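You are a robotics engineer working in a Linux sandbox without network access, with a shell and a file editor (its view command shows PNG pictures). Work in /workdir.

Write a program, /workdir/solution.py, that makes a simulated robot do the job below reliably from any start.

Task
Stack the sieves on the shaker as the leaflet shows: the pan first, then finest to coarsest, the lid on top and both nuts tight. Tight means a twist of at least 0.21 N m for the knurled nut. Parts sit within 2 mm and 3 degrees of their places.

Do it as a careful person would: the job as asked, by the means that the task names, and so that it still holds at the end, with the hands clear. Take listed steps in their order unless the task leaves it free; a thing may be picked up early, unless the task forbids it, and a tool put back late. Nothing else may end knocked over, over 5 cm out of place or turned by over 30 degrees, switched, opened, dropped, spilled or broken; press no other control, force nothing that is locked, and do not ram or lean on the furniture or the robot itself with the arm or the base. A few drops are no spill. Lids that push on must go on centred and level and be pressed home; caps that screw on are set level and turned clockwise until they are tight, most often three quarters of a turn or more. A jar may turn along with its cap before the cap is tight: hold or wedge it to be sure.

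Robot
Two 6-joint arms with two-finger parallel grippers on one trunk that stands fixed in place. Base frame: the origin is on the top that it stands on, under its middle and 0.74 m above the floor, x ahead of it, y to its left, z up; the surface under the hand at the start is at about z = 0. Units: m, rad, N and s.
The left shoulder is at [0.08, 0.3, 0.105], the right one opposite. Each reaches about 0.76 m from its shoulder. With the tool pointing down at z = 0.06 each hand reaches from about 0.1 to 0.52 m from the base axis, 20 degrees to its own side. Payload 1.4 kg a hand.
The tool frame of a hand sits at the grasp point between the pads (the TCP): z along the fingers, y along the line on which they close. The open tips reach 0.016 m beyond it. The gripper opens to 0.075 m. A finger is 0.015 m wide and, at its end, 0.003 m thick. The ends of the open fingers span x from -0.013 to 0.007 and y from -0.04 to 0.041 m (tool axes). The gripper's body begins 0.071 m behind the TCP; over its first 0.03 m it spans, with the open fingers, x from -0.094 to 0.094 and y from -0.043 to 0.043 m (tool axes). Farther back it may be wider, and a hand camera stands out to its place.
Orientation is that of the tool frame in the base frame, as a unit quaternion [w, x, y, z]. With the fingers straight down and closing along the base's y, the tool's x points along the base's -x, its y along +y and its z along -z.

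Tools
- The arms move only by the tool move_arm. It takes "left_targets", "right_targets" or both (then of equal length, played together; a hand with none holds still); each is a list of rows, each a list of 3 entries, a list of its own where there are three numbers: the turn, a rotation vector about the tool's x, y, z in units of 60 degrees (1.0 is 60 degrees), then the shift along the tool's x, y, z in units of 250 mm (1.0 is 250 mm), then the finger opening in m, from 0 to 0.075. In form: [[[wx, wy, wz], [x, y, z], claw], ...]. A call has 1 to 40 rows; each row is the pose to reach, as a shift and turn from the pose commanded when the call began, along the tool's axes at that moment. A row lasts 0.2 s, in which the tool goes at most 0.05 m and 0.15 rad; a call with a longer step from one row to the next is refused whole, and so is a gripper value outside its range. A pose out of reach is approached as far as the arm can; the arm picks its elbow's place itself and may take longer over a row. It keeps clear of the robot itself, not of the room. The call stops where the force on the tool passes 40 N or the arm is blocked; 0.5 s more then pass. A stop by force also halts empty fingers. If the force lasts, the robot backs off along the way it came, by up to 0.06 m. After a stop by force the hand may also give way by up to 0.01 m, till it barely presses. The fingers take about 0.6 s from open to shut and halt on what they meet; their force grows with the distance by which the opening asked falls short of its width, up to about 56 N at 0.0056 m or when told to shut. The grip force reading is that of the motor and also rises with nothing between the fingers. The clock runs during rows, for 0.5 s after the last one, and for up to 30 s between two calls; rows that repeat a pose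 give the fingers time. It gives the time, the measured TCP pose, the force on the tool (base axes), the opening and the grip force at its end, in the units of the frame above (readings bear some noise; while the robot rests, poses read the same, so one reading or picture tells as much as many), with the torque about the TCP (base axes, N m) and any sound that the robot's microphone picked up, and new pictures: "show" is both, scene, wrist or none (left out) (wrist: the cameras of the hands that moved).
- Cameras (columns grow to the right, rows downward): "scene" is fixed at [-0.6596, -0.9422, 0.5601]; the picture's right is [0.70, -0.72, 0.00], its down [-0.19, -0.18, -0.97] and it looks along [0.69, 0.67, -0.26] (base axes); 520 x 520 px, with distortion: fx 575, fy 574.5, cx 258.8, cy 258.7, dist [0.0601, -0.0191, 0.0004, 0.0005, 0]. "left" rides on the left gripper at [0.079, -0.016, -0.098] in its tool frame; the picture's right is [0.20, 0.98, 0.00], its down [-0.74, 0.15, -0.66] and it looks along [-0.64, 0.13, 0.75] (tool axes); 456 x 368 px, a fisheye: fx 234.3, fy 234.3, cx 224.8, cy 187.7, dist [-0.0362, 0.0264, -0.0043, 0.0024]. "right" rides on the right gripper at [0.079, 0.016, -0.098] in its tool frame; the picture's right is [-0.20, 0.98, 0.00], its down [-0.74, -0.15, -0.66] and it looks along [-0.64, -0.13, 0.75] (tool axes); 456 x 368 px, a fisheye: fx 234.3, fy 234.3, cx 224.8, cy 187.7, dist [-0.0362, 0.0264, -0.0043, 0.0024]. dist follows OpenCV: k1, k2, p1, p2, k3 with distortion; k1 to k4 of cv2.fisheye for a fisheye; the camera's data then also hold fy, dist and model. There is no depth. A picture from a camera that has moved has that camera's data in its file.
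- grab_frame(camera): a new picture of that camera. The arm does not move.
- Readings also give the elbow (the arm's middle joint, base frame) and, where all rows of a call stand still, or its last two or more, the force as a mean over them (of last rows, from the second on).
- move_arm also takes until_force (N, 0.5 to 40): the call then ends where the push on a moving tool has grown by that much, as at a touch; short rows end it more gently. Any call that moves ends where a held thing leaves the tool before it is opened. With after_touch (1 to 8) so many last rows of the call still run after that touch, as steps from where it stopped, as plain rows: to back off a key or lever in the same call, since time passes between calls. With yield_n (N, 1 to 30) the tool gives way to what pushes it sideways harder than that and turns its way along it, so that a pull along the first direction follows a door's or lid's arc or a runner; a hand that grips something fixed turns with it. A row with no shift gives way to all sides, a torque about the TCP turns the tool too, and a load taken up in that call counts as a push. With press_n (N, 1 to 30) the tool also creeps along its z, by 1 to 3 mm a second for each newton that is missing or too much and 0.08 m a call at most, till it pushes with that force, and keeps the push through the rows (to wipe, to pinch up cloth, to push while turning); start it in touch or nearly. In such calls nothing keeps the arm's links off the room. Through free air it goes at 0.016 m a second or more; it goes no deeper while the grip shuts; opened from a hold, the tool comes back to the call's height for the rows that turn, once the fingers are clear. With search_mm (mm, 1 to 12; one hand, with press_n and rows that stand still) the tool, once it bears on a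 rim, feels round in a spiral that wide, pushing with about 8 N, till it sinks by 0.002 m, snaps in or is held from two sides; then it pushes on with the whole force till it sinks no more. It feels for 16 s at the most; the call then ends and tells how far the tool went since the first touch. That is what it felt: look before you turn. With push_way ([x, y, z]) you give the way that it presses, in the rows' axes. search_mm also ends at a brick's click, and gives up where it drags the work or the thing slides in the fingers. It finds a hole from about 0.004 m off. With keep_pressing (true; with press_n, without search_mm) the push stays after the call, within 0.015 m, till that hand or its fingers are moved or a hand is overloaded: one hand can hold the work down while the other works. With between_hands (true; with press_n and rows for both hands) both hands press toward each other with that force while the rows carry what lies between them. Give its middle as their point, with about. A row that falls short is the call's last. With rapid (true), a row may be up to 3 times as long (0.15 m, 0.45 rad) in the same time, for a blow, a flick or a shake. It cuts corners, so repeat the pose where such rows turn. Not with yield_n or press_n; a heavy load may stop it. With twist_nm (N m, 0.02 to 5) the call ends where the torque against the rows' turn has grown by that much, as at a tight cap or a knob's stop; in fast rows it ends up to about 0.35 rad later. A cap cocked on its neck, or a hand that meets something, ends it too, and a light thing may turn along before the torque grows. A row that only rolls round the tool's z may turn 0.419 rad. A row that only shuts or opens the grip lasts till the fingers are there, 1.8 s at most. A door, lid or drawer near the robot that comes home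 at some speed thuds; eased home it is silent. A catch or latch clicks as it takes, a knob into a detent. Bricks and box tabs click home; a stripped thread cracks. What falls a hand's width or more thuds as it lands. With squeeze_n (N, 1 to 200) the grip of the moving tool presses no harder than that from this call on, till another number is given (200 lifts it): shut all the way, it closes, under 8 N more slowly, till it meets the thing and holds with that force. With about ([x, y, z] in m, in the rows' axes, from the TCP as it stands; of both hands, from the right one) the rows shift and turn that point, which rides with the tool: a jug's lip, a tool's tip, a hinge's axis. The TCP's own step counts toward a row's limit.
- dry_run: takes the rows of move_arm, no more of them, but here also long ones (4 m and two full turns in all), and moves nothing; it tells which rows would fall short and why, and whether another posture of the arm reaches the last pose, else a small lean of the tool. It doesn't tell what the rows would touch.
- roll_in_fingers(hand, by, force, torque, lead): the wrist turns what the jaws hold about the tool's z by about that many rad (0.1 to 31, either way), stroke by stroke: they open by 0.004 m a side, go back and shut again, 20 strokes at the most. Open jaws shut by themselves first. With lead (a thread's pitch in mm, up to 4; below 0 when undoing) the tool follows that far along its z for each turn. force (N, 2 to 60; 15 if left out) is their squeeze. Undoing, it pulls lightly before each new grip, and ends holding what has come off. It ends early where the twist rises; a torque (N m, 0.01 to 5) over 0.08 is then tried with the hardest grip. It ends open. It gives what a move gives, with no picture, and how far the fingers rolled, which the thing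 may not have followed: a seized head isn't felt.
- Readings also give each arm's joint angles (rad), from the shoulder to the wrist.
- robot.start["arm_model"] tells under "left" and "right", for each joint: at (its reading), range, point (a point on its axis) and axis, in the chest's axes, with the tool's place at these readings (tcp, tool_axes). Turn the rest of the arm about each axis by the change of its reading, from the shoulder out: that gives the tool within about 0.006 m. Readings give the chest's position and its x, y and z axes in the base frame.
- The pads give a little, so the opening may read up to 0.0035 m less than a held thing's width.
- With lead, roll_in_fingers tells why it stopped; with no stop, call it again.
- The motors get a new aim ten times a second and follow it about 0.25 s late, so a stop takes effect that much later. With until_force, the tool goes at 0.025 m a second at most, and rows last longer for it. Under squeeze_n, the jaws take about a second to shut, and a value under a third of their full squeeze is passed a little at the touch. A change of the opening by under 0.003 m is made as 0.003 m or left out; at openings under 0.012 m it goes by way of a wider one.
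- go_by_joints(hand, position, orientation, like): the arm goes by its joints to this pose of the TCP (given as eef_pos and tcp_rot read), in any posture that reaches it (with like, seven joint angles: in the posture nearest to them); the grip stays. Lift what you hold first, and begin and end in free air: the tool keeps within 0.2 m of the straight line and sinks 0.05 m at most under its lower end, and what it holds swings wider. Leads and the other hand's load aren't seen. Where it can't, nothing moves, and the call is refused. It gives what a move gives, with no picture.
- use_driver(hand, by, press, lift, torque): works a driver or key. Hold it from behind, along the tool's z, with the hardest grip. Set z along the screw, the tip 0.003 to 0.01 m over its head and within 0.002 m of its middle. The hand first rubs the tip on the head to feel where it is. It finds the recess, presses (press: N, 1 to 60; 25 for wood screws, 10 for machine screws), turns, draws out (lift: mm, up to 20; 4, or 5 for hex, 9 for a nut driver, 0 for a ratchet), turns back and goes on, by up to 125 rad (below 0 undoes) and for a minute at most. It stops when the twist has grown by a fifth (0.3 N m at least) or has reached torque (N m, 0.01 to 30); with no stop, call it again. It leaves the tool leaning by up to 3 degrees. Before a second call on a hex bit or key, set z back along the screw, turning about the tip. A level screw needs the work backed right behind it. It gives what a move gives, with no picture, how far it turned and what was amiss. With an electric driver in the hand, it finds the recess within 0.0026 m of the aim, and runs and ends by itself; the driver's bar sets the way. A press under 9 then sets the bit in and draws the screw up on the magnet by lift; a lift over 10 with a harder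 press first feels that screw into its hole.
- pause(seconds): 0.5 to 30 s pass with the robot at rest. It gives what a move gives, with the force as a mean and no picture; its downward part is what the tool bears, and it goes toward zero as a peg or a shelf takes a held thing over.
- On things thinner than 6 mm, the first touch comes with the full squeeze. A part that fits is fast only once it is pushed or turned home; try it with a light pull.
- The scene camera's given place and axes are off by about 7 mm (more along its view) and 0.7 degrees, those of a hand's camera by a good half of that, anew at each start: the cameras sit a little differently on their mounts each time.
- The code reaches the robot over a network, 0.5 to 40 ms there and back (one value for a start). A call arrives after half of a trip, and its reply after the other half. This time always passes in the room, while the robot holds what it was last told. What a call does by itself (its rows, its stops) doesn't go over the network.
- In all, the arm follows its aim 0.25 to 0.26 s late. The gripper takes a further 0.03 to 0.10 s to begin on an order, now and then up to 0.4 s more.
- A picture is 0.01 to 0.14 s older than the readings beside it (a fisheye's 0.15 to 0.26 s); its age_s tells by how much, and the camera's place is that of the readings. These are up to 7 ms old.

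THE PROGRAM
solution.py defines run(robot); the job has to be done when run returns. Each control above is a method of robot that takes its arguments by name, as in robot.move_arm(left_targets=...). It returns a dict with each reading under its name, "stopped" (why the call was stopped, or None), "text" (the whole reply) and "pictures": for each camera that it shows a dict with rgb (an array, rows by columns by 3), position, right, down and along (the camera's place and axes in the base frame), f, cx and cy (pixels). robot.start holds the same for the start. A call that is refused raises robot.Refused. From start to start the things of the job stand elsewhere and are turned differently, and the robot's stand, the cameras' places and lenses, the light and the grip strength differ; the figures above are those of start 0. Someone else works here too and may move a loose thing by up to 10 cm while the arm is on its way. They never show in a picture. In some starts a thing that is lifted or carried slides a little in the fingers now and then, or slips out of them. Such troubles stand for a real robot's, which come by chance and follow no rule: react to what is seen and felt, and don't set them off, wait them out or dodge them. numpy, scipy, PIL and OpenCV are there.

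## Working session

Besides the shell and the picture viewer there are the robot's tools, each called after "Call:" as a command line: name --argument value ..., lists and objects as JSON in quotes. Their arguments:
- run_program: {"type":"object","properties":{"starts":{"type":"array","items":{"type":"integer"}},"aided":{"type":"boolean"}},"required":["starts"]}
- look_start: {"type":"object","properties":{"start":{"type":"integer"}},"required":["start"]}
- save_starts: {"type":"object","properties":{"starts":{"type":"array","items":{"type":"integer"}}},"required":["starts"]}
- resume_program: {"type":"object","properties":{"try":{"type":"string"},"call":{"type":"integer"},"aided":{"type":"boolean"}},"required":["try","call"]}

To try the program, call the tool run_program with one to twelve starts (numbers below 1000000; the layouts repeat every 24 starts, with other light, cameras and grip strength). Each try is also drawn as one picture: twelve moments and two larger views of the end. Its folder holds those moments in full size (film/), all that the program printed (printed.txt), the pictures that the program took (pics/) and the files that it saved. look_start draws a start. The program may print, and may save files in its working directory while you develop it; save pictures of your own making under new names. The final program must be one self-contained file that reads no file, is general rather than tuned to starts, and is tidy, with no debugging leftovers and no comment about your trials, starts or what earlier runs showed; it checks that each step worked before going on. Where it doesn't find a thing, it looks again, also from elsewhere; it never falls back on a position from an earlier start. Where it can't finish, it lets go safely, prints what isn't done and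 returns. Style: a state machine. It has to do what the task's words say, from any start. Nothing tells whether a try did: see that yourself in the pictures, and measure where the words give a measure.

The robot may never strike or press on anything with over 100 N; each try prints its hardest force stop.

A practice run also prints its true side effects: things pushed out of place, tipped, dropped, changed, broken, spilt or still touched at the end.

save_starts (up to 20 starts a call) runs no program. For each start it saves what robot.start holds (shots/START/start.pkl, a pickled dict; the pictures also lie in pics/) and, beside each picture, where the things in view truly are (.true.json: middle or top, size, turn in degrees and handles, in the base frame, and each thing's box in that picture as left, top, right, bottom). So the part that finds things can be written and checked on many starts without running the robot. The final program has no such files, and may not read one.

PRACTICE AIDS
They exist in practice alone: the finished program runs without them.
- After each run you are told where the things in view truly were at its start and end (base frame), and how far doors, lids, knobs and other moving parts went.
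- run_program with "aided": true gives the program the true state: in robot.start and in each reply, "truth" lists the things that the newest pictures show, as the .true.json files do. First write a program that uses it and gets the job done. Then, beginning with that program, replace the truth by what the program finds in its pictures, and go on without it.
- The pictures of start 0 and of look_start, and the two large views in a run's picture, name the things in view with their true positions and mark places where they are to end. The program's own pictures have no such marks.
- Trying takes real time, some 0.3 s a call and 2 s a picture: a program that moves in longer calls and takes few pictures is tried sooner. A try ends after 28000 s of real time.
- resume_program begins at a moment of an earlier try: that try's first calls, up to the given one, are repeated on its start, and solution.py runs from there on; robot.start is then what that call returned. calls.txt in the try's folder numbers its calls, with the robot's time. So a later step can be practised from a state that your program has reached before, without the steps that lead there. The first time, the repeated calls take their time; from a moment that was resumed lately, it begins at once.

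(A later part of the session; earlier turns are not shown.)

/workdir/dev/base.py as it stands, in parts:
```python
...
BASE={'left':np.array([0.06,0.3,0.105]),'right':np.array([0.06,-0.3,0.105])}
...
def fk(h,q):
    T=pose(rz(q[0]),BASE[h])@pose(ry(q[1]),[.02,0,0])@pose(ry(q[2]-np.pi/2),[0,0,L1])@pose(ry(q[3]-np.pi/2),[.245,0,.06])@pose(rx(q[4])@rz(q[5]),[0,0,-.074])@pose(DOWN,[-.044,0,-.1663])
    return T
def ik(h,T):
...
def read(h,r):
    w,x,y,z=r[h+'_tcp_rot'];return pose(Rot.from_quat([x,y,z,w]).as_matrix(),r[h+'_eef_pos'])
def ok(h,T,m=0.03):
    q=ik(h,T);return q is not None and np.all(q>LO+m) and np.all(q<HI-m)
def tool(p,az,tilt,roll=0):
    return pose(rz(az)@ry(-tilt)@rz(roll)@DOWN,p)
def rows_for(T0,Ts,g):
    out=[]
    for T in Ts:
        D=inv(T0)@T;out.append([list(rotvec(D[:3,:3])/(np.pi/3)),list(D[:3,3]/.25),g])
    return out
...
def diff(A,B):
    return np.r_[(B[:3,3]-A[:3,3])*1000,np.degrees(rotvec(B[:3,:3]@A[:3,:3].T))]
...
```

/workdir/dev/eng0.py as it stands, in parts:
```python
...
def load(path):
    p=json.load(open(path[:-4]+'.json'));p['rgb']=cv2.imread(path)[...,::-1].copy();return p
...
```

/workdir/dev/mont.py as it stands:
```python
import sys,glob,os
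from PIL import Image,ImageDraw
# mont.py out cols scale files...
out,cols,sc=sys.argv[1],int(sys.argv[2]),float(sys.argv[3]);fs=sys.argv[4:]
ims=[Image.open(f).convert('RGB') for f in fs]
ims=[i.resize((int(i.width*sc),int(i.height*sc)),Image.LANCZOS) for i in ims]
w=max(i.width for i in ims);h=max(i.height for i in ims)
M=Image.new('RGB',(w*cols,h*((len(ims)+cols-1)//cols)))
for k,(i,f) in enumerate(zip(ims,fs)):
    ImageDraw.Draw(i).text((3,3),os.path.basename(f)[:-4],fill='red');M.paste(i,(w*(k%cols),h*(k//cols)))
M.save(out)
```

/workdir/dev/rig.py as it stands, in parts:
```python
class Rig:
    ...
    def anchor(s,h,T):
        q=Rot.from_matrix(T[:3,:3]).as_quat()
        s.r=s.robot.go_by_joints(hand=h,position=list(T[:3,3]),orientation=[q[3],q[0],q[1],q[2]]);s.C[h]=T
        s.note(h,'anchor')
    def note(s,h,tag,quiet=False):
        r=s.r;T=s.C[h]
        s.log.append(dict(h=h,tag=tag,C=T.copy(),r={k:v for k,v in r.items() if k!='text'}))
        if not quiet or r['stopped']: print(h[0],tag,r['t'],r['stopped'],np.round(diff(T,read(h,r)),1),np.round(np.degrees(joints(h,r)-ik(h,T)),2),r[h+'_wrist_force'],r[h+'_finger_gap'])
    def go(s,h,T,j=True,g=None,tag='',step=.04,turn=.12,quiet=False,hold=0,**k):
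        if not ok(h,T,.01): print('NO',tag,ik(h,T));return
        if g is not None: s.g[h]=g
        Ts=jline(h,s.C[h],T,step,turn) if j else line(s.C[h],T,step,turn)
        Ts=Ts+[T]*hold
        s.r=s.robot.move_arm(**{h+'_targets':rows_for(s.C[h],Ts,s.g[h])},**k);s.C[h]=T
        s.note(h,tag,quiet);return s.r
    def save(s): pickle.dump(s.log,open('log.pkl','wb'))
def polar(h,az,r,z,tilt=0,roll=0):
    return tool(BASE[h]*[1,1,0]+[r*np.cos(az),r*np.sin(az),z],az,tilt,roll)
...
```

View /workdir/start0/pics/000_scene.png

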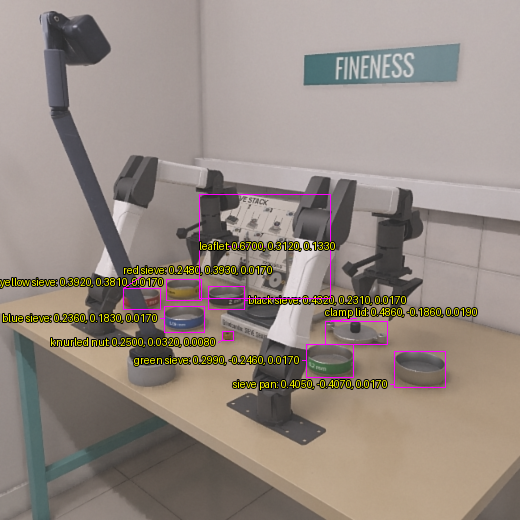

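```bash
cd /workdir; cat dev/table.py; python dev/table.py; ls runs/009_start0 runs/009_start0/pics; cat runs/009_start0/printed.txt | head -30; python dev/mont.py view/a.png 3 1.2 runs/009_start0/pics/{003,009,010,012}_left.png runs/009_start0/pics/{014,016}_right.png
```

```text
import json,pickle,numpy as np
from PIL import Image,ImageDraw
for s in range(24):
    t=json.load(open(f'shots/{s}/pics/000_scene.true.json'))['things']
    d=pickle.load(open(f'shots/{s}/start.pkl','rb'))
    print(s,'cam',d['pictures']['scene']['position'], d['pictures']['scene']['f'],d['pictures']['left']['f'],d['pictures']['left']['rgb'].shape,d['left_eef_pos'],d['right_eef_pos'],d['chest position'])
    print('   ',' | '.join(f"{x['name'].replace(' sieve','').replace('knurled ','').replace('clamp ','').replace('sieve ','')} {x['centre'][0]:.3f},{x['centre'][1]:.3f},{x['yaw']:.0f}" for x in t))
    print('   ',set((x['name'].split()[-1],tuple(x['size'])) for x in t))
for k in range(4):
    M=Image.new('RGB',(520*3,520*2))
    for i in range(6):
        s=k*6+i
        d=pickle.load(open(f'shots/{s}/start.pkl','rb'))
        im=Image.fromarray(d['pictures']['scene']['rgb']); ImageDraw.Draw(im).text((5,5),str(s),fill='red')
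        M.paste(im,(520*(i%3),520*(i//3)))
    M.save(f'view/scenes{k}.png')
0 cam [-0.6596 -0.9422  0.5601] 575.0 234.3 (368, 456, 3) [0.3977, 0.2933, 0.1164] [0.3979, -0.295, 0.1244] [-0.0001, 0.0001, 0.105]
    pan 0.405,-0.407,177 | blue 0.236,0.183,-61 | green 0.299,-0.246,-84 | yellow 0.392,0.381,-91 | red 0.248,0.393,-2 | black 0.432,0.231,-131 | lid 0.486,-0.186,100 | nut 0.300,-0.147,-75 | nut 0.250,0.032,-48 | leaflet 0.670,0.312,-90
    {('sieve', (0.104, 0.104, 0.034)), ('leaflet', (0.42, 0.193, 0.265)), ('lid', (0.164, 0.108, 0.038)), ('nut', (0.028, 0.028, 0.015)), ('pan', (0.104, 0.104, 0.034))}
1 cam [-0.4593 -0.509   0.5754] 433.4 234.3 (368, 456, 3) [0.3974, 0.294, 0.1172] [0.3971, -0.2949, 0.1248] [-0.0001, 0.0, 0.1052]
    pan 0.277,-0.160,97 | blue 0.207,0.260,-32 | green 0.122,0.091,18 | yellow 0.392,0.524,145 | red 0.177,0.436,-62 | black 0.378,0.327,-45 | lid 0.500,-0.142,-25 | nut 0.194,-0.037,-60 | nut 0.333,-0.051,-33 | leaflet 0.670,0.419,-91
    {('sieve', (0.104, 0.104, 0.034)), ('leaflet', (0.42, 0.193, 0.265)), ('lid', (0.164, 0.108, 0.038)), ('nut', (0.028, 0.028, 0.015)), ('pan', (0.104, 0.104, 0.034))}
2 cam [-0.3084 -0.681   0.4077] 445.4 234.3 (368, 456, 3) [0.3982, 0.2939, 0.1173] [0.3972, -0.294, 0.1249] [0.0, 0.0001, 0.105]
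    pan 0.283,-0.223,88 | blue 0.247,0.308,36 | green 0.175,-0.077,-99 | yellow 0.424,0.520,-48 | red 0.176,0.475,98 | black 0.445,0.300,102 | lid 0.451,-0.062,-160 | nut 0.104,0.073,116 | nut 0.493,0.134,170 | leaflet 0.624,0.459,-90
    {('sieve', (0.104, 0.104, 0.034)), ('leaflet', (0.42, 0.193, 0.265)), ('lid', (0.164, 0.108, 0.038)), ('nut', (0.028, 0.028, 0.015)), ('pan', (0.104, 0.104, 0.034))}
3 cam [-0.1455 -0.7117  0.6311] 538.3 234.3 (368, 456, 3) [0.3972, 0.2944, 0.1429] [0.3985, -0.2939, 0.1245] [-0.0001, 0.0, 0.1051]
    pan 0.131,-0.126,30 | blue 0.243,0.364,-145 | green 0.320,0.015,-111 | yellow 0.430,0.599,-171 | red 0.183,0.603,127 | black 0.434,0.449,90 | lid 0.512,-0.049,-168 | nut 0.181,0.128,104 | nut 0.121,0.030,151 | leaflet 0.664,0.585,-91
    {('sieve', (0.104, 0.104, 0.034)), ('leaflet', (0.42, 0.193, 0.265)), ('lid', (0.164, 0.108, 0.038)), ('nut', (0.028, 0.028, 0.015)), ('pan', (0.104, 0.104, 0.034))}
4 cam [-0.4164 -0.9372  0.7354] 642.8 234.3 (368, 456, 3) [0.3977, 0.2981, 0.1325] [0.3973, -0.2947, 0.1258] [0.0001, -0.0001, 0.1051]
    pan 0.168,-0.097,109 | blue 0.309,0.394,-56 | green 0.149,0.130,102 | yellow 0.478,0.401,99 | red 0.191,0.568,-112 | black 0.538,0.220,-121 | lid 0.422,-0.118,180 | nut 0.156,0.253,82 | nut 0.298,0.499,179 | leaflet 0.667,0.540,-90
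    {('sieve', (0.104, 0.104, 0.034)), ('leaflet', (0.42, 0.193, 0.265)), ('lid', (0.164, 0.108, 0.038)), ('nut', (0.028, 0.028, 0.015)), ('pan', (0.104, 0.104, 0.034))}
5 cam [-0.6082 -0.9659  0.5271] 621.7 234.3 (368, 456, 3) [0.3971, 0.2935, 0.1175] [0.3976, -0.2943, 0.1248] [0.0, -0.0, 0.1051]
    pan 0.247,-0.349,-81 | blue 0.191,0.138,35 | green 0.188,-0.073,-102 | yellow 0.524,0.025,153 | red 0.290,0.336,-96 | black 0.463,0.182,116 | lid 0.513,-0.294,-98 | nut 0.442,0.349,159 | nut 0.329,-0.170,-142 | leaflet 0.658,0.359,-89
    {('sieve', (0.104, 0.104, 0.034)), ('leaflet', (0.42, 0.193, 0.265)), ('lid', (0.164, 0.108, 0.038)), ('nut', (0.028, 0.028, 0.015)), ('pan', (0.104, 0.104, 0.034))}
6 cam [ 0.0714 -0.0115  1.2405] 443.7 234.3 (368, 456, 3) [0.3984, 0.2948, 0.1106] [0.1883, -0.6298, 0.1174] [0.0, -0.0, 0.105]
    pan 0.350,-0.613,113 | blue 0.118,-0.141,154 | green 0.211,-0.367,115 | yellow 0.442,0.189,156 | red 0.256,0.180,-164 | black 0.422,0.028,-173 | lid 0.539,-0.434,175 | nut 0.420,-0.360,74 | nut 0.192,0.046,-147 | leaflet 0.669,0.153,-90
    {('sieve', (0.104, 0.104, 0.034)), ('leaflet', (0.42, 0.193, 0.265)), ('lid', (0.164, 0.108, 0.038)), ('nut', (0.028, 0.028, 0.015)), ('pan', (0.104, 0.104, 0.034))}
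7 cam [-0.1068  0.0197  1.5917] 647.1 234.3 (368, 456, 3) [0.397, 0.2944, 0.118] [0.3983, -0.294, 0.1257] [-0.0001, 0.0, 0.105]
    pan 0.427,-0.334,-98 | blue 0.219,0.270,-80 | green 0.139,-0.029,-93 | yellow 0.455,0.449,77 | red 0.220,0.477,-149 | black 0.459,0.260,-78 | lid 0.566,-0.130,77 | nut 0.226,0.129,54 | nut 0.247,-0.021,-130 | leaflet 0.667,0.440,-90
    {('sieve', (0.104, 0.104, 0.034)), ('leaflet', (0.42, 0.193, 0.265)), ('lid', (0.164, 0.108, 0.038)), ('nut', (0.028, 0.028, 0.015)), ('pan', (0.104, 0.104, 0.034))}
8 cam [-1.0556 -1.2101  1.4972] 687.9 234.3 (368, 456, 3) [0.3983, 0.2928, 0.1175] [0.3977, -0.2936, 0.1247] [0.0001, -0.0001, 0.1049]
    pan 0.249,-0.261,8 | blue 0.288,0.274,-107 | green 0.216,-0.116,120 | yellow 0.418,0.470,-82 | red 0.162,0.431,91 | black 0.444,0.253,-65 | lid 0.519,-0.168,-123 | nut 0.185,0.200,95 | nut 0.173,0.007,15 | leaflet 0.650,0.434,-91
    {('sieve', (0.104, 0.104, 0.034)), ('leaflet', (0.42, 0.193, 0.265)), ('lid', (0.164, 0.108, 0.038)), ('nut', (0.028, 0.028, 0.015)), ('pan', (0.104, 0.104, 0.034))}
9 cam [-1.1713 -1.6486  0.65  ] 687.9 234.3 (368, 456, 3) [0.3971, 0.2941, 0.1183] [0.3972, -0.2944, 0.1251] [-0.0, 0.0, 0.1051]
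    pan 0.233,-0.352,-55 | blue 0.227,0.141,74 | green 0.210,-0.158,-156 | yellow 0.443,0.442,-29 | red 0.246,0.336,92 | black 0.447,0.204,-103 | lid 0.512,-0.180,74 | nut 0.222,0.017,118 | leaflet 0.662,0.340,-92
    {('sieve', (0.104, 0.104, 0.034)), ('leaflet', (0.42, 0.193, 0.265)), ('lid', (0.164, 0.108, 0.038)), ('nut', (0.028, 0.028, 0.015)), ('pan', (0.104, 0.104, 0.034))}
10 cam [-0.1182 -0.0602  1.5346] 652.8 234.3 (368, 456, 3) [0.3983, 0.2939, 0.1173] [0.3977, -0.2944, 0.1245] [0.0002, 0.0001, 0.105]
    pan 0.393,-0.405,-92 | blue 0.174,-0.027,35 | green 0.225,-0.222,121 | yellow 0.461,0.296,-138 | red 0.253,0.309,136 | black 0.477,0.134,11 | lid 0.562,-0.257,-71 | nut 0.372,-0.199,18 | nut 0.197,0.128,48 | leaflet 0.674,0.320,-90
    {('sieve', (0.104, 0.104, 0.034)), ('leaflet', (0.42, 0.193, 0.265)), ('lid', (0.164, 0.108, 0.038)), ('nut', (0.028, 0.028, 0.015)), ('pan', (0.104, 0.104, 0.034))}
11 cam [0.0195 0.0471 1.2069] 451.5 234.3 (368, 456, 3) [0.398, 0.2936, 0.1174] [0.397, -0.2949, 0.1249] [-0.0001, -0.0001, 0.105]
    pan 0.354,-0.323,-125 | blue 0.195,0.278,-19 | green 0.275,-0.075,-152 | yellow 0.439,0.522,-161 | red 0.149,0.450,-132 | black 0.432,0.346,-12 | lid 0.545,-0.107,-51 | nut 0.118,0.141,-58 | nut 0.238,0.094,-92 | leaflet 0.648,0.351,-89
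    {('sieve', (0.104, 0.104, 0.034)), ('leaflet', (0.42, 0.193, 0.265)), ('lid', (0.164, 0.108, 0.038)), ('nut', (0.028, 0.028, 0.015)), ('pan', (0.104, 0.104, 0.034))}
12 cam [-0.4369 -0.511   0.6315] 405.6 234.3 (368, 456, 3) [0.1958, 0.5237, 0.1232] [0.3977, -0.2948, 0.1254] [0.0002, -0.0, 0.1049]
    pan 0.353,-0.238,-180 | blue 0.208,0.447,-44 | green 0.307,0.014,152 | yellow 0.417,0.597,112 | red 0.165,0.609,-123 | black 0.374,0.422,73 | lid 0.494,-0.102,8 | nut 0.227,0.281,108 | nut 0.141,0.166,111
    {('nut', (0.028, 0.028, 0.015)), ('lid', (0.164, 0.108, 0.038)), ('sieve', (0.104, 0.104, 0.034)), ('pan', (0.104, 0.104, 0.034))}
13 cam [-0.1432 -0.4333  0.9839] 565.9 234.3 (368, 456, 3) [0.3968, 0.2937, 0.1175] [0.3973, -0.2946, 0.1251] [-0.0, 0.0, 0.105]
    pan 0.325,-0.258,-109 | blue 0.269,0.285,167 | green 0.163,0.037,-24 | yellow 0.393,0.470,-156 | red 0.185,0.490,-121 | black 0.408,0.324,11 | lid 0.537,-0.159,39 | nut 0.144,0.212,-143 | nut 0.349,-0.050,-79 | leaflet 0.671,0.442,-90
    {('sieve', (0.104, 0.104, 0.034)), ('leaflet', (0.42, 0.193, 0.265)), ('lid', (0.164, 0.108, 0.038)), ('nut', (0.028, 0.028, 0.015)), ('pan', (0.104, 0.104, 0.034))}
14 cam [-0.8598 -1.2601  0.6542] 687.9 234.3 (368, 456, 3) [0.3966, 0.2939, 0.1177] [0.3976, -0.2946, 0.1245] [0.0001, -0.0, 0.1049]
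    pan 0.349,-0.276,-36 | blue 0.199,0.200,84 | green 0.190,-0.008,-10 | yellow 0.408,0.316,-150 | red 0.192,0.394,88 | black 0.524,0.046,110 | lid 0.525,-0.301,-99 | nut 0.296,-0.164,154 | nut 0.156,0.103,-42 | leaflet 0.652,0.341,-92
    {('sieve', (0.104, 0.104, 0.034)), ('leaflet', (0.42, 0.193, 0.265)), ('lid', (0.164, 0.108, 0.038)), ('nut', (0.028, 0.028, 0.015)), ('pan', (0.104, 0.104, 0.034))}
15 cam [-0.0512  0.3658  1.3108] 366.9 234.3 (368, 456, 3) [0.4019, 0.3001, 0.1159] [0.3975, -0.2941, 0.1244] [-0.0, -0.0002, 0.105]
    pan 0.237,-0.051,95 | blue 0.131,0.462,83 | green 0.294,0.113,5 | yellow 0.411,0.534,11 | red 0.176,0.621,-120 | black 0.529,0.354,180 | lid 0.459,0.080,-101 | nut 0.210,0.203,-179
    {('nut', (0.028, 0.028, 0.015)), ('lid', (0.164, 0.108, 0.038)), ('sieve', (0.104, 0.104, 0.034)), ('pan', (0.104, 0.104, 0.034))}
16 cam [-0.0854  0.0275  1.2068] 510.0 234.3 (368, 456, 3) [0.397, 0.2939, 0.1171] [0.3975, -0.2944, 0.1246] [-0.0001, 0.0001, 0.105]
    pan 0.230,-0.358,-20 | blue 0.204,0.103,134 | green 0.163,-0.161,-102 | yellow 0.449,0.260,-19 | red 0.268,0.285,-14 | black 0.481,0.081,-14 | lid 0.495,-0.376,139 | nut 0.493,-0.100,-122 | nut 0.339,-0.237,-119 | leaflet 0.667,0.240,-90
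    {('sieve', (0.104, 0.104, 0.034)), ('leaflet', (0.42, 0.193, 0.265)), ('lid', (0.164, 0.108, 0.038)), ('nut', (0.028, 0.028, 0.015)), ('pan', (0.104, 0.104, 0.034))}
17 cam [-0.9266 -1.0417  0.8281] 687.9 234.3 (368, 456, 3) [0.3887, 0.2209, 0.1237] [0.3995, -0.2944, 0.1273] [-0.0001, 0.0001, 0.1049]
    pan 0.337,-0.008,93 | blue 0.533,0.254,123 | green 0.142,0.123,9 | yellow 0.430,0.489,-16 | red 0.273,0.388,-106 | black 0.114,0.535,165 | lid 0.518,-0.066,-140 | nut 0.203,0.277,87 | nut 0.257,0.292,14 | leaflet 0.666,0.556,-90
    {('sieve', (0.104, 0.104, 0.034)), ('leaflet', (0.42, 0.193, 0.265)), ('lid', (0.164, 0.108, 0.038)), ('nut', (0.028, 0.028, 0.015)), ('pan', (0.104, 0.104, 0.034))}
18 cam [-0.0846 -0.0012  0.6263] 235.9 234.3 (368, 456, 3) [0.3978, 0.2947, 0.119] [0.3974, -0.2944, 0.1254] [-0.0, 0.0001, 0.1051]
    pan 0.285,-0.371,101 | blue 0.231,0.120,-10 | green 0.391,-0.190,-83 | yellow 0.444,0.366,51 | red 0.267,0.298,125 | black 0.438,0.199,-61 | lid 0.565,-0.179,-59 | nut 0.493,0.042,-126 | nut 0.193,-0.111,110 | leaflet 0.642,0.346,-91
    {('sieve', (0.104, 0.104, 0.034)), ('leaflet', (0.42, 0.193, 0.265)), ('lid', (0.164, 0.108, 0.038)), ('nut', (0.028, 0.028, 0.015)), ('pan', (0.104, 0.104, 0.034))}
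19 cam [-0.0715 -0.4454  1.0398] 427.8 234.3 (368, 456, 3) [0.3977, 0.2939, 0.118] [0.398, -0.2944, 0.1248] [0.0, 0.0001, 0.105]
    pan 0.269,-0.370,-60 | blue 0.299,0.187,-15 | green 0.381,-0.200,-170 | yellow 0.490,0.384,99 | red 0.239,0.422,26 | black 0.489,0.238,-91 | lid 0.581,-0.254,35 | nut 0.172,0.059,160 | nut 0.143,0.162,78 | leaflet 0.667,0.399,-91
    {('sieve', (0.104, 0.104, 0.034)), ('leaflet', (0.42, 0.193, 0.265)), ('lid', (0.164, 0.108, 0.038)), ('nut', (0.028, 0.028, 0.015)), ('pan', (0.104, 0.104, 0.034))}
20 cam [0.0394 0.0056 1.2417] 457.1 234.3 (368, 456, 3) [0.3973, 0.2944, 0.1175] [0.3973, -0.2946, 0.1251] [0.0, 0.0001, 0.105]
    pan 0.264,-0.260,147 | blue 0.506,0.114,-135 | green 0.272,-0.078,13 | yellow 0.453,0.493,-151 | red 0.169,0.462,33 | black 0.381,0.327,-15 | lid 0.458,-0.195,117 | nut 0.157,0.020,-97 | nut 0.178,0.079,1 | leaflet 0.661,0.432,-90
    {('sieve', (0.104, 0.104, 0.034)), ('leaflet', (0.42, 0.193, 0.265)), ('lid', (0.164, 0.108, 0.038)), ('nut', (0.028, 0.028, 0.015)), ('pan', (0.104, 0.104, 0.034))}
21 cam [-0.1131  0.258   1.4953] 507.7 234.3 (368, 456, 3) [0.3978, 0.2944, 0.1156] [0.3962, -0.2947, 0.1269] [0.0, 0.0001, 0.1048]
    pan 0.165,-0.464,70 | blue 0.157,-0.065,-162 | green 0.298,-0.297,167 | yellow 0.390,0.352,-54 | red 0.295,0.146,176 | black 0.451,0.074,81 | lid 0.529,-0.267,-157 | nut 0.512,-0.030,-45 | nut 0.227,-0.200,-108 | leaflet 0.631,0.255,-88
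    {('sieve', (0.104, 0.104, 0.034)), ('leaflet', (0.42, 0.193, 0.265)), ('lid', (0.164, 0.108, 0.038)), ('nut', (0.028, 0.028, 0.015)), ('pan', (0.104, 0.104, 0.034))}
22 cam [-0.2226  0.036   1.5163] 687.9 234.3 (368, 456, 3) [0.3977, 0.2946, 0.1173] [0.3973, -0.2936, 0.1249] [-0.0001, 0.0, 0.105]
    pan 0.243,-0.232,-134 | blue 0.212,0.239,-71 | green 0.186,-0.016,95 | yellow 0.454,0.468,-171 | red 0.210,0.415,-31 | black 0.424,0.312,46 | lid 0.424,-0.199,123 | nut 0.162,0.079,-44 | nut 0.515,-0.020,73 | leaflet 0.664,0.419,-89
    {('sieve', (0.104, 0.104, 0.034)), ('leaflet', (0.42, 0.193, 0.265)), ('lid', (0.164, 0.108, 0.038)), ('nut', (0.028, 0.028, 0.015)), ('pan', (0.104, 0.104, 0.034))}
23 cam [0.0325 0.2957 1.2227] 403.5 234.3 (368, 456, 3) [0.3981, 0.2938, 0.1179] [0.3978, -0.2943, 0.1251] [0.0, -0.0001, 0.105]
    pan 0.291,-0.409,144 | blue 0.197,0.197,19 | green 0.121,-0.115,154 | yellow 0.475,0.391,100 | red 0.211,0.366,52 | black 0.495,0.089,-84 | lid 0.569,-0.167,78 | nut 0.242,-0.141,-159 | nut 0.240,-0.088,92 | leaflet 0.670,0.334,-89
    {('sieve', (0.104, 0.104, 0.034)), ('leaflet', (0.42, 0.193, 0.265)), ('lid', (0.164, 0.108, 0.038)), ('nut', (0.028, 0.028, 0.015)), ('pan', (0.104, 0.104, 0.034))}
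runs/009_start0:
calls.txt
film
film.png
pics
printed.txt
solution.py

runs/009_start0/pics:
000_left.json
000_left.png
000_right.json
000_right.png
000_scene.json
000_scene.png
003_left.json
003_left.png
009_left.json
009_left.png
010_left.json
010_left.png
012_left.json
012_left.png
014_right.json
014_right.png
016_right.json
016_right.png
l anchor 1.0 None [ 8.2 -4.3  4.9 -0.6 -2.1  0.2] [-0.52  0.2  -1.59 -0.59 -0.62  0.57] [-0.5, -0.8, 1.3] 0.0749
r anchor 1.9 None [ 6.8  3.1  5.1  0.5 -1.5 -0.3] [ 0.29  0.32 -1.71 -0.13  0.39 -0.57] [0.2, 1.0, 1.4] 0.0749
  s [-2.2  0.9 -2.9] [-0.03  0.48  0.19  0.13 -0.29  0.11]
  s [-1.7 -0.3 -1.7] [-0.58  0.43  0.04  0.08  0.43  0.65]
  s [ 0.4 -1.2  1.1] [-0.12 -0.2  -0.03 -0.17  0.07  0.28]
l  11.2 None [-5.9  3.1 -7.7  1.2  1.3 -0.2] [-0.6   0.64  0.86  0.28  0.03  0.45] [0.1, 0.3, 0.1] 0.0023
l  13.0 None [ -4.2   2.1 -12.    1.1   1.5  -0.4] [-0.12  0.49  1.89 -0.75 -0.45 -0.05] [-0.9, 1.9, -2.8] 0.0023
55.9 [{'name': 'blue sieve', 'centre': [0.236, 0.182, 0.091], 'size': [0.104, 0.104, 0.034], 'yaw': -69.0, 'tilt': 3, 'foot_top_z': [0.072, 0.111]}]
Traceback (most recent call last):
  File "solution.py", line 127, in run
    n=14;play([qd+DB*(-1)**i*(1.7-1.3*i/n) for i in range(n)]+[qd]*2,'dither')
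         ~~~~^^^^^^^^^^^^^^^^^^^^^^^^^^^^^^^^^^^^^^^^^^^^^^^^^^^^^^^^^^^^^^^^^
  File "solution.py", line 105, in play
    Ts=[fk(h,q) for q in qs];g.r=robot.move_arm(left_targets=rows_for(g.C[h],Ts,g.g[h]),**k);g.C[h]=Ts[-1];g.note(h,tag,True)
                                 ~~~~~~~~~~~~~~^^^^^^^^^^^^^^^^^^^^^^^^^^^^^^^^^^^^^^^^^^^^^
Refused: row 2 steps farther than a row can; nothing moved
```

View /workdir/view/a.png

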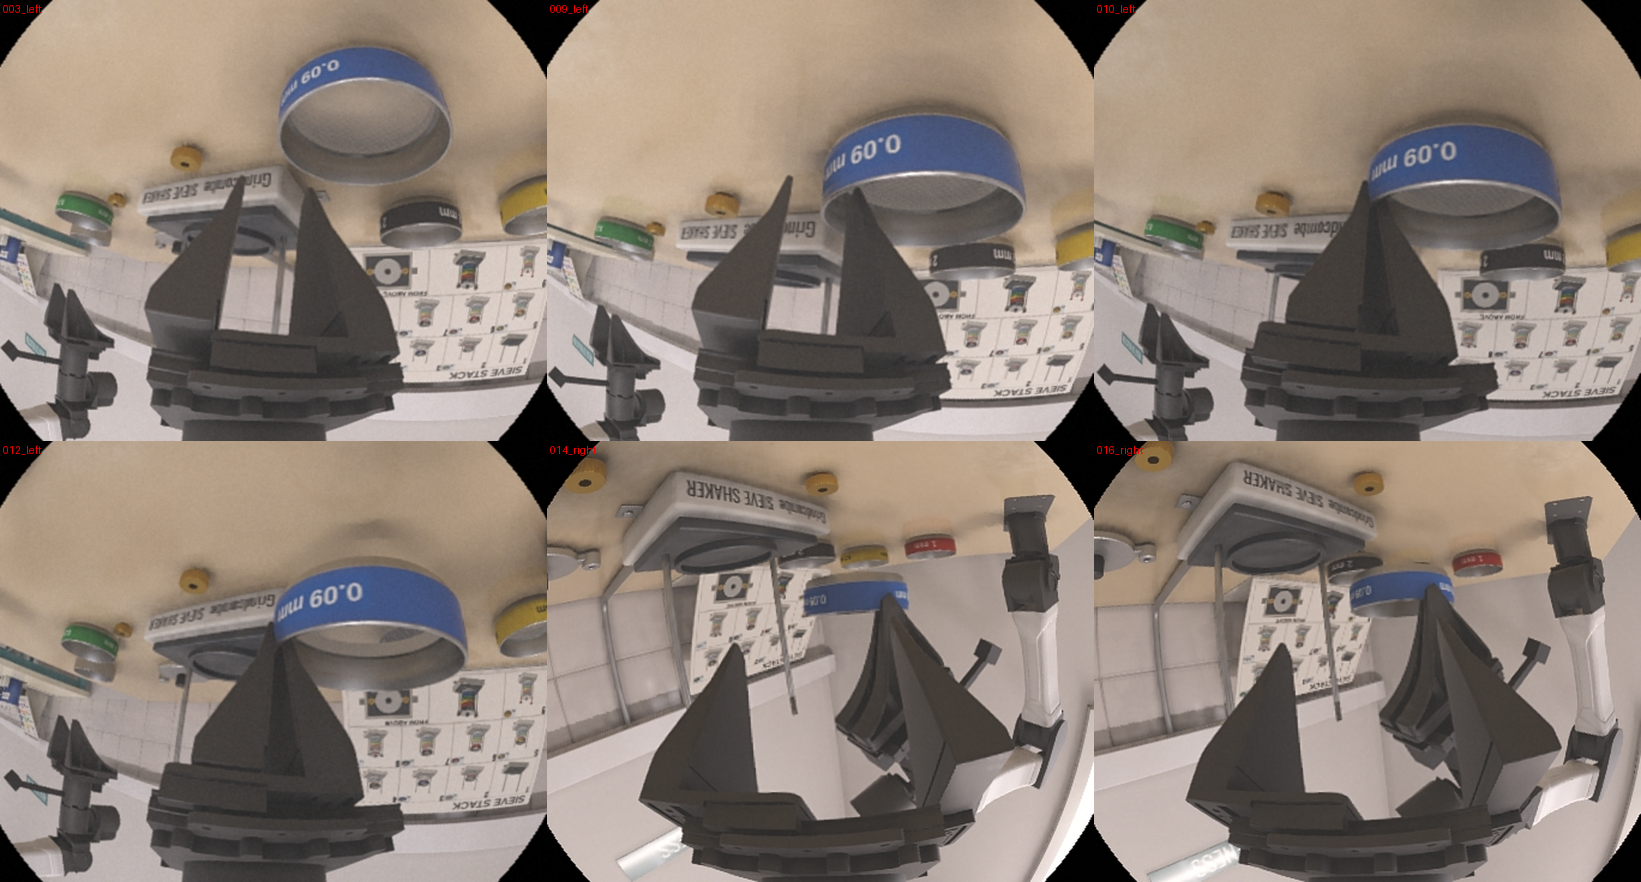

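```bash
cd /workdir; cat dev/base.py dev/rig.py > solution.py; cat >> solution.py <<'E'
DB=np.radians([.45,.8,1.1,.9,.6,.55]);SG=np.array([1,1,-1,1,-1,1])
def run(robot):
    g=Rig(robot);h='left';rng=np.random.default_rng(0)
    def play(qs,tag='',**k):
        Ts=[fk(h,q) for q in qs];g.r=robot.move_arm(left_targets=rows_for(g.C[h],Ts,g.g[h]),**k);g.C[h]=Ts[-1];g.note(h,tag,True)
    g.anchor(h,polar(h,0,.25,.16));g.anchor('right',polar('right',0,.25,.16))
    T0=tool([.3,.25,.16],-.7,.55);t0=time.time()
    for mode in 'ABCD':
        E=[]
        for k in range(8):
            T=T0.copy();T[:3,3]+=rng.uniform(-.02,.02,3);g.go(h,T,quiet=True,hold=1,tag='far');qd=ik(h,T);D=DB*SG
            if mode=='A':
                n=14;play([qd+D*(-1)**i*(1.9-1.3*i/n) for i in range(n)]+[qd]*2,'dither')
            if mode=='B':
                n=16;play([qd+D*(-1)**i*(1.5-1.0*i/n) for i in range(n) for _ in (0,1)]+[qd]*2,'dither')
            if mode=='C':
                n=36;play([qd+D*(-1)**i*(2.2-1.6*i/n) for i in range(n)]+[qd]*2,'dither')
            if mode=='D':
                n=8;play([qd+D*(-1)**i*(1.5-.9*i/n) for i in range(n) for _ in (0,1)]+[qd]*2,'dither')
            E.append(np.r_[diff(T,read(h,g.r))[:3],np.degrees(ik(h,read(h,g.r))-qd)])
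        print(mode,np.round(np.mean(E,0),2),np.round(np.std(E,0),2),g.r['t'],time.time()-t0)
    qd=ik(h,T0);g.go(h,T0,quiet=True,hold=1)
    for sgn in (1,-1):
        for i in range(16):
            c=qd+sgn*DB*SG*(0.4+i*.1);play([c],'ramp');print(np.round(np.degrees(c-qd),2),np.round(np.degrees(ik(h,read(h,g.r))-qd),2),g.r['left_wrist_force'],g.r['left_ft_torque'])
        qd=ik(h,read(h,g.r))
    print(g.r['text'])
    g.save()
E
```

```text
(no output)
```

Call:
run_program --starts '[0]' --aided true

```text
start 0: the program ran to its end; ended at 245 s after 99 calls; force stops 0; side effects: none; picture: runs/010_start0/film.png
truly, at the start (base frame, m): sieve pan middle [0.405, -0.407, 0.017], turned 177.0 degrees; blue sieve middle [0.236, 0.183, 0.017], turned -61.0 degrees; green sieve middle [0.299, -0.246, 0.017], turned -84.0 degrees; yellow sieve middle [0.392, 0.381, 0.017], turned -91.0 degrees; red sieve middle [0.248, 0.393, 0.017], turned -2.0 degrees; black sieve middle [0.432, 0.231, 0.017], turned -131.0 degrees; clamp lid middle [0.486, -0.186, 0.019], turned 100.0 degrees; knurled nut middle [0.3, -0.147, 0.008], turned -75.0 degrees; knurled nut middle [0.25, 0.032, 0.008], turned -48.0 degrees; leaflet middle [0.67, 0.312, 0.133], turned -90.0 degrees
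truly, at the end (base frame, m): sieve pan middle [0.405, -0.407, 0.017], turned 177.0 degrees; blue sieve middle [0.236, 0.183, 0.017], turned -61.0 degrees; green sieve middle [0.299, -0.246, 0.017], turned -84.0 degrees; yellow sieve middle [0.392, 0.381, 0.017], turned -91.0 degrees; red sieve middle [0.248, 0.393, 0.017], turned -2.0 degrees; black sieve middle [0.432, 0.231, 0.017], turned -131.0 degrees; clamp lid middle [0.486, -0.186, 0.019], turned 100.0 degrees; knurled nut middle [0.3, -0.147, 0.008], turned -75.0 degrees; knurled nut middle [0.25, 0.032, 0.008], turned -48.0 degrees; leaflet middle [0.67, 0.312, 0.133], turned -90.0 degrees
15 -0.07] [0.1, -0.5, 0.6] [0.01, -0.01, 0.01]
[-0.23 -0.4   0.55 -0.45  0.3  -0.28] [-0.18 -0.01  0.02 -0.03  0.15 -0.07] [0.3, 0.1, -0.7] [0.02, 0.01, 0.0]
[-0.27 -0.48  0.66 -0.54  0.36 -0.33] [-0.21 -0.02  0.05 -0.06  0.16 -0.05] [1.1, 1.2, 0.0] [-0.02, -0.02, -0.02]
[-0.32 -0.56  0.77 -0.63  0.42 -0.39] [-0.21 -0.02  0.05 -0.06  0.16 -0.05] [1.0, 0.4, 1.0] [-0.04, 0.06, -0.01]
[-0.36 -0.64  0.88 -0.72  0.48 -0.44] [-0.24 -0.04  0.06 -0.07  0.17 -0.02] [1.0, 0.5, 0.3] [-0.02, 0.0, 0.03]
[-0.41 -0.72  0.99 -0.81  0.54 -0.5 ] [-0.23 -0.05  0.09 -0.08  0.13 -0.17] [0.5, 1.1, 1.6] [-0.01, 0.03, 0.02]
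[-0.45 -0.8   1.1  -0.9   0.6  -0.55] [-0.32 -0.09  0.05 -0.04  0.28 -0.1 ] [0.7, 0.6, 0.6] [-0.02, -0.01, 0.04]
[-0.5  -0.88  1.21 -0.99  0.66 -0.61] [-0.33 -0.11  0.06 -0.03  0.28 -0.1 ] [0.8, -0.2, 1.4] [-0.02, 0.05, 0.02]
[-0.54 -0.96  1.32 -1.08  0.72 -0.66] [-0.33 -0.14  0.1  -0.05  0.28 -0.1 ] [1.3, 0.3, 1.1] [-0.01, 0.01, 0.0]
[-0.59 -1.04  1.43 -1.17  0.78 -0.72] [-0.21 -0.1   0.09 -0.    0.1  -0.3 ] [0.4, 0.2, 2.3] [-0.03, 0.02, 0.0]
[-0.63 -1.12  1.54 -1.26  0.84 -0.77] [-0.36 -0.15  0.33 -0.13  0.3  -0.2 ] [0.9, 0.0, 2.1] [0.0, 0.07, 0.02]
[-0.68 -1.2   1.65 -1.35  0.9  -0.82] [-0.38 -0.65  0.94 -0.56  0.22 -0.23] [1.3, 0.8, 0.7] [0.0, 0.02, -0.03]
[-0.72 -1.28  1.76 -1.44  0.96 -0.88] [-0.34 -0.67  0.92 -0.64  0.16 -0.28] [1.3, 1.2, 0.8] [-0.05, 0.04, -0.01]
[-0.77 -1.36  1.87 -1.53  1.02 -0.93] [-0.34 -0.68  0.95 -0.67  0.16 -0.28] [1.2, 1.1, 0.5] [-0.03, 0.05, -0.01]
[-0.81 -1.44  1.98 -1.62  1.08 -0.99] [-0.63 -0.96  1.25 -0.95  0.68 -0.17] [1.2, 0.4, 1.4] [-0.04, 0.05, 0.04]
[-0.86 -1.52  2.09 -1.71  1.14 -1.04] [-0.54 -0.93  1.24 -0.96  0.66 -0.15] [0.1, 0.5, 1.1] [0.0, 0.03, 0.04]
t: 245.3
left_eef_pos: [0.2992, 0.2501, 0.1589]
left_tcp_rot: [0.251, 0.327, 0.906, -0.095]
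left_wrist_force: [0.1, 0.5, 1.1]
left_ft_torque: [0.0, 0.03, 0.04]
left_finger_gap: 0.0749
left_grasp_force: 0.1
left_joint angles: [0.089, -0.379, 0.0, 2.03, 1.035, 1.267, -0.536]
left_elbow: [-0.017, 0.3068, 0.35]
right_eef_pos: [0.31, -0.2992, 0.16]
right_tcp_rot: [-0.001, 0.0, 1.0, 0.002]
right_wrist_force: [1.1, -0.5, -1.0]
right_ft_torque: [0.03, 0.0, 0.0]
right_finger_gap: 0.0749
right_grasp_force: 0.1
right_joint angles: [0.0, 0.093, 0.0, 1.592, 1.461, 1.567, 0.0]
right_elbow: [0.1039, -0.3, 0.3682]
left joints allow a turn about the tool's z of: [1.571, -2.793]
chest position: [-0.0001, 0.0001, 0.105]
chest axes: [[1.0, 0.0, 0.0], [0.0, 1.0, 0.0], [0.0, 0.0, 1.0]]
```

```bash
cd /workdir; head -23 runs/010_start0/printed.txt
```

```text
l anchor 1.0 None [ 7.9 -4.5  4.8 -0.6 -2.1  0.1] [-0.52  0.2  -1.59 -0.54 -0.62  0.69] [-0.6, -0.8, 1.2] 0.0749
r anchor 1.9 None [ 6.6  2.6  5.2  0.5 -1.5 -0.3] [ 0.29  0.32 -1.71 -0.13  0.39 -0.57] [-0.6, 0.5, 1.5] 0.0749
A [ 0.15  0.25 -0.35 -0.03  0.17 -0.08  0.07  0.14  0.14] [1.36 0.73 0.92 0.16 0.1  0.22 0.4  0.24 0.15] 41.4 30.091919660568237
B [-0.57  0.23 -1.02 -0.    0.02  0.16  0.02  0.07 -0.01] [0.44 0.4  0.22 0.1  0.07 0.06 0.09 0.1  0.11] 107.6 74.29567170143127
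C [ 0.4   0.05  0.33 -0.03  0.12 -0.16  0.04  0.1   0.19] [0.8  0.36 0.68 0.18 0.1  0.13 0.22 0.25 0.13] 180.4 122.38925051689148
D [-0.99  0.15 -1.13  0.    0.04  0.14  0.15  0.03 -0.01] [0.81 0.15 0.71 0.09 0.1  0.13 0.14 0.1  0.08] 221.0 146.41094088554382
[ 0.18  0.32 -0.44  0.36 -0.24  0.22] [ 0.43  0.57 -1.03  1.05 -0.57 -0.5 ] [1.2, -0.3, 2.0] [-0.01, 0.01, 0.01]
[ 0.23  0.4  -0.55  0.45 -0.3   0.28] [ 0.37  0.65 -1.09  1.12 -0.48 -0.33] [0.6, 0.5, -0.1] [-0.01, 0.02, 0.01]
[ 0.27  0.48 -0.66  0.54 -0.36  0.33] [ 0.41  0.65 -1.08  1.12 -0.58 -0.23] [0.2, 0.4, -0.2] [0.01, 0.01, -0.03]
[ 0.32  0.56 -0.77  0.63 -0.42  0.39] [ 0.41  0.75 -1.18  1.23 -0.56 -0.26] [-0.5, 0.2, -0.2] [0.04, 0.0, -0.02]
[ 0.36  0.64 -0.88  0.72 -0.48  0.44] [ 0.41  0.75 -1.18  1.23 -0.56 -0.26] [-1.0, 0.8, -1.0] [-0.02, -0.02, -0.03]
[ 0.41  0.72 -0.99  0.81 -0.54  0.5 ] [ 0.41  0.75 -1.18  1.23 -0.56 -0.26] [0.0, 0.3, 0.3] [0.02, -0.03, -0.03]
[ 0.45  0.8  -1.1   0.9  -0.6   0.55] [ 0.46  0.65 -1.1   1.12 -0.54 -0.02] [-0.3, 0.9, -0.6] [-0.01, 0.0, 0.0]
[ 0.5   0.88 -1.21  0.99 -0.66  0.61] [ 0.46  0.65 -1.1   1.12 -0.54 -0.02] [-0.9, -0.1, -1.1] [-0.02, -0.01, -0.02]
[ 0.54  0.96 -1.32  1.08 -0.72  0.66] [ 0.46  0.65 -1.13  1.14 -0.54 -0.02] [-1.2, 0.2, -0.4] [0.02, -0.02, 0.0]
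[ 0.59  1.04 -1.43  1.17 -0.78  0.72] [ 0.45  0.76 -1.18  1.19 -0.61  0.1 ] [-0.3, 0.3, -0.7] [0.04, -0.02, -0.02]
[ 0.63  1.12 -1.54  1.26 -0.84  0.77] [ 0.56  0.81 -1.23  1.24 -0.72  0.16] [-0.8, -0.5, -0.6] [0.0, -0.01, -0.02]
[ 0.68  1.2  -1.65  1.35 -0.9   0.82] [ 0.56  0.81 -1.23  1.24 -0.72  0.16] [0.1, -0.2, -0.4] [-0.01, -0.01, 0.02]
[ 0.72  1.28 -1.76  1.44 -0.96  0.88] [ 0.56  0.81 -1.23  1.24 -0.72  0.16] [-0.3, 0.1, -0.4] [0.0, 0.0, 0.03]
[ 0.77  1.36 -1.87  1.53 -1.02  0.93] [ 0.58  1.16 -1.23  1.2  -0.61  0.32] [-0.8, 0.7, -0.9] [0.05, -0.01, -0.02]
[ 0.81  1.44 -1.98  1.62 -1.08  0.99] [ 0.65  1.2  -1.27  1.25 -0.74  0.28] [-1.1, -0.6, -1.3] [-0.01, -0.04, -0.02]
[ 0.86  1.52 -2.09  1.71 -1.14  1.04] [ 0.62  1.19 -1.28  1.24 -0.71  0.41] [-1.5, 0.5, -2.0] [0.02, -0.05, -0.04]
[-0.18 -0.32  0.44 -0.36  0.24 -0.22] [-0.18 -0.01  0.02 -0.03  0.15 -0.07] [0.1, -0.5, 0.6] [0.01, -0.01, 0.01]
```

```bash
cd /workdir
cd dev; cat > t12.py <<'E'
from base import *
for h,p in (('left',[.3677,.08]),('left',[.3677,-.06]),('left',[.38,.37]),('left',[.38,.22]),('left',[.42,.3]),('right',[.3677,-.06]),('right',[.38,.1])):
  az=np.arctan2(p[1]-BASE[h][1],p[0]-BASE[h][0])
  for z in (.235,.26):
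    s=''
    for t in (.3,.4,.5,.6,.7,.8,1.,1.2):
        a=[d for d in range(-150,151,2) if ok(h,tool([*p,z],az+np.radians(d),t),.06)]
        s+=f' {t}:'+(f'{a[0]}..{a[-1]}({2*len(a)})' if a else '-')
    print(h,p,z,round(np.degrees(az)),s)
E
python t12.py; cd ..; python - <<'E'
import json
print(json.dumps(json.load(open('/workdir/shots/0/pics/000_scene.true.json')))[:1500])
print(open('/workdir/runs/009_start0/pics/012_left.json').read())
E
```

```text
left [0.3677, 0.08] 0.235 -36  0.3:- 0.4:-26..26(54) 0.5:-44..44(90) 0.6:-54..54(110) 0.7:-58..58(118) 0.8:-62..62(126) 1.0:-66..66(134) 1.2:-66..66(134)
left [0.3677, 0.08] 0.26 -36  0.3:- 0.4:- 0.5:-28..28(58) 0.6:-44..44(90) 0.7:-52..52(106) 0.8:-56..56(114) 1.0:-62..62(126) 1.2:-64..64(130)
left [0.3677, -0.06] 0.235 -49  0.3:- 0.4:- 0.5:- 0.6:-30..30(62) 0.7:-44..44(90) 0.8:-52..52(106) 1.0:-62..62(126) 1.2:-66..66(134)
left [0.3677, -0.06] 0.26 -49  0.3:- 0.4:- 0.5:- 0.6:- 0.7:-32..32(66) 0.8:-46..46(94) 1.0:-58..58(118) 1.2:-64..64(130)
left [0.38, 0.37] 0.235 12  0.3:- 0.4:-38..38(78) 0.5:-50..50(102) 0.6:-56..56(114) 0.7:-60..60(122) 0.8:-62..62(126) 1.0:-64..64(130) 1.2:-64..64(130)
left [0.38, 0.37] 0.26 12  0.3:- 0.4:- 0.5:-36..36(74) 0.6:-46..46(94) 0.7:-52..52(106) 0.8:-56..56(114) 1.0:-60..60(122) 1.2:-62..62(126)
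left [0.38, 0.22] 0.235 -14  0.3:- 0.4:-38..38(78) 0.5:-50..50(102) 0.6:-56..56(114) 0.7:-60..60(122) 0.8:-62..62(126) 1.0:-64..64(130) 1.2:-64..64(130)
left [0.38, 0.22] 0.26 -14  0.3:- 0.4:- 0.5:-36..36(74) 0.6:-46..46(94) 0.7:-52..52(106) 0.8:-56..56(114) 1.0:-60..60(122) 1.2:-62..62(126)
left [0.42, 0.3] 0.235 0  0.3:- 0.4:-32..32(66) 0.5:-48..48(98) 0.6:-54..54(110) 0.7:-60..60(122) 0.8:-62..62(126) 1.0:-64..64(130) 1.2:-66..66(134)
left [0.42, 0.3] 0.26 0  0.3:- 0.4:- 0.5:-32..32(66) 0.6:-46..46(94) 0.7:-52..52(106) 0.8:-56..56(114) 1.0:-62..62(126) 1.2:-64..64(130)
right [0.3677, -0.06] 0.235 38  0.3:- 0.4:-18..18(38) 0.5:-42..42(86) 0.6:-52..52(106) 0.7:-58..58(118) 0.8:-62..62(126) 1.0:-66..66(134) 1.2:-66..66(134)
right [0.3677, -0.06] 0.26 38  0.3:- 0.4:- 0.5:-24..24(50) 0.6:-42..42(86) 0.7:-50..50(102) 0.8:-56..56(114) 1.0:-62..62(126) 1.2:-64..64(130)
right [0.38, 0.1] 0.235 51  0.3:- 0.4:- 0.5:- 0.6:- 0.7:-24..24(50) 0.8:-42..42(86) 1.0:-56..56(114) 1.2:-64..64(130)
right [0.38, 0.1] 0.26 51  0.3:- 0.4:- 0.5:- 0.6:- 0.7:- 0.8:-30..30(62) 1.0:-50..50(102) 1.2:-60..60(122)
{"time_s": 0.0, "things": [{"name": "sieve pan", "centre": [0.405, -0.407, 0.017], "size": [0.104, 0.104, 0.034], "yaw": 177.0, "tilt": 0, "foot_top_z": [0.0, 0.034], "box": [394, 351, 445, 387]}, {"name": "blue sieve", "centre": [0.236, 0.183, 0.017], "size": [0.104, 0.104, 0.034], "yaw": -61.0, "tilt": 0, "foot_top_z": [0.0, 0.034], "box": [164, 306, 204, 332]}, {"name": "green sieve", "centre": [0.299, -0.246, 0.017], "size": [0.104, 0.104, 0.034], "yaw": -84.0, "tilt": 0, "foot_top_z": [0.0, 0.034], "box": [306, 344, 353, 377]}, {"name": "yellow sieve", "centre": [0.392, 0.381, 0.017], "size": [0.104, 0.104, 0.034], "yaw": -91.0, "tilt": 0, "foot_top_z": [0.0, 0.034], "box": [166, 279,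 201, 300]}, {"name": "red sieve", "centre": [0.248, 0.393, 0.017], "size": [0.104, 0.104, 0.034], "yaw": -2.0, "tilt": 0, "foot_top_z": [0.0, 0.034], "box": [123, 288, 160, 309]}, {"name": "black sieve", "centre": [0.432, 0.231, 0.017], "size": [0.104, 0.104, 0.034], "yaw": -131.0, "tilt": 0, "foot_top_z": [0.0, 0.034], "box": [208, 286, 244, 309]}, {"name": "clamp lid", "centre": [0.486, -0.186, 0.019], "size": [0.164, 0.108, 0.038], "yaw": 100.0, "tilt": 0, "foot_top_z": [0.0, 0.038], "box": [325, 321, 387, 344]}, {"name": "knurled nut", "centre": [0.3, -0.147, 0.008], "size": [0.028, 0.028, 0.015], "yaw": -75.0, "tilt": 0, "foot_top_z": [0.0, 0.015]}, {"name": "knurled nut", "centre": [0.25, 0.032, 0.008], "size": [0.028, 0.028, 0.015], "yaw": -48.0, "tilt": 0, "foot_top_z": [0.0, 0.015]
{"position": [0.1087, 0.2025, 0.1582], "right": [0.4437, 0.8947, -0.0511], "down": [0.3541, -0.1227, 0.9272], "along": [0.8233, -0.4295, -0.3712], "f": 234.3, "cx": 224.8, "cy": 187.7, "fy": 234.3, "dist": [-0.0362, 0.0264, -0.0043, 0.0024], "model": "fisheye", "age_s": 0.22}
```

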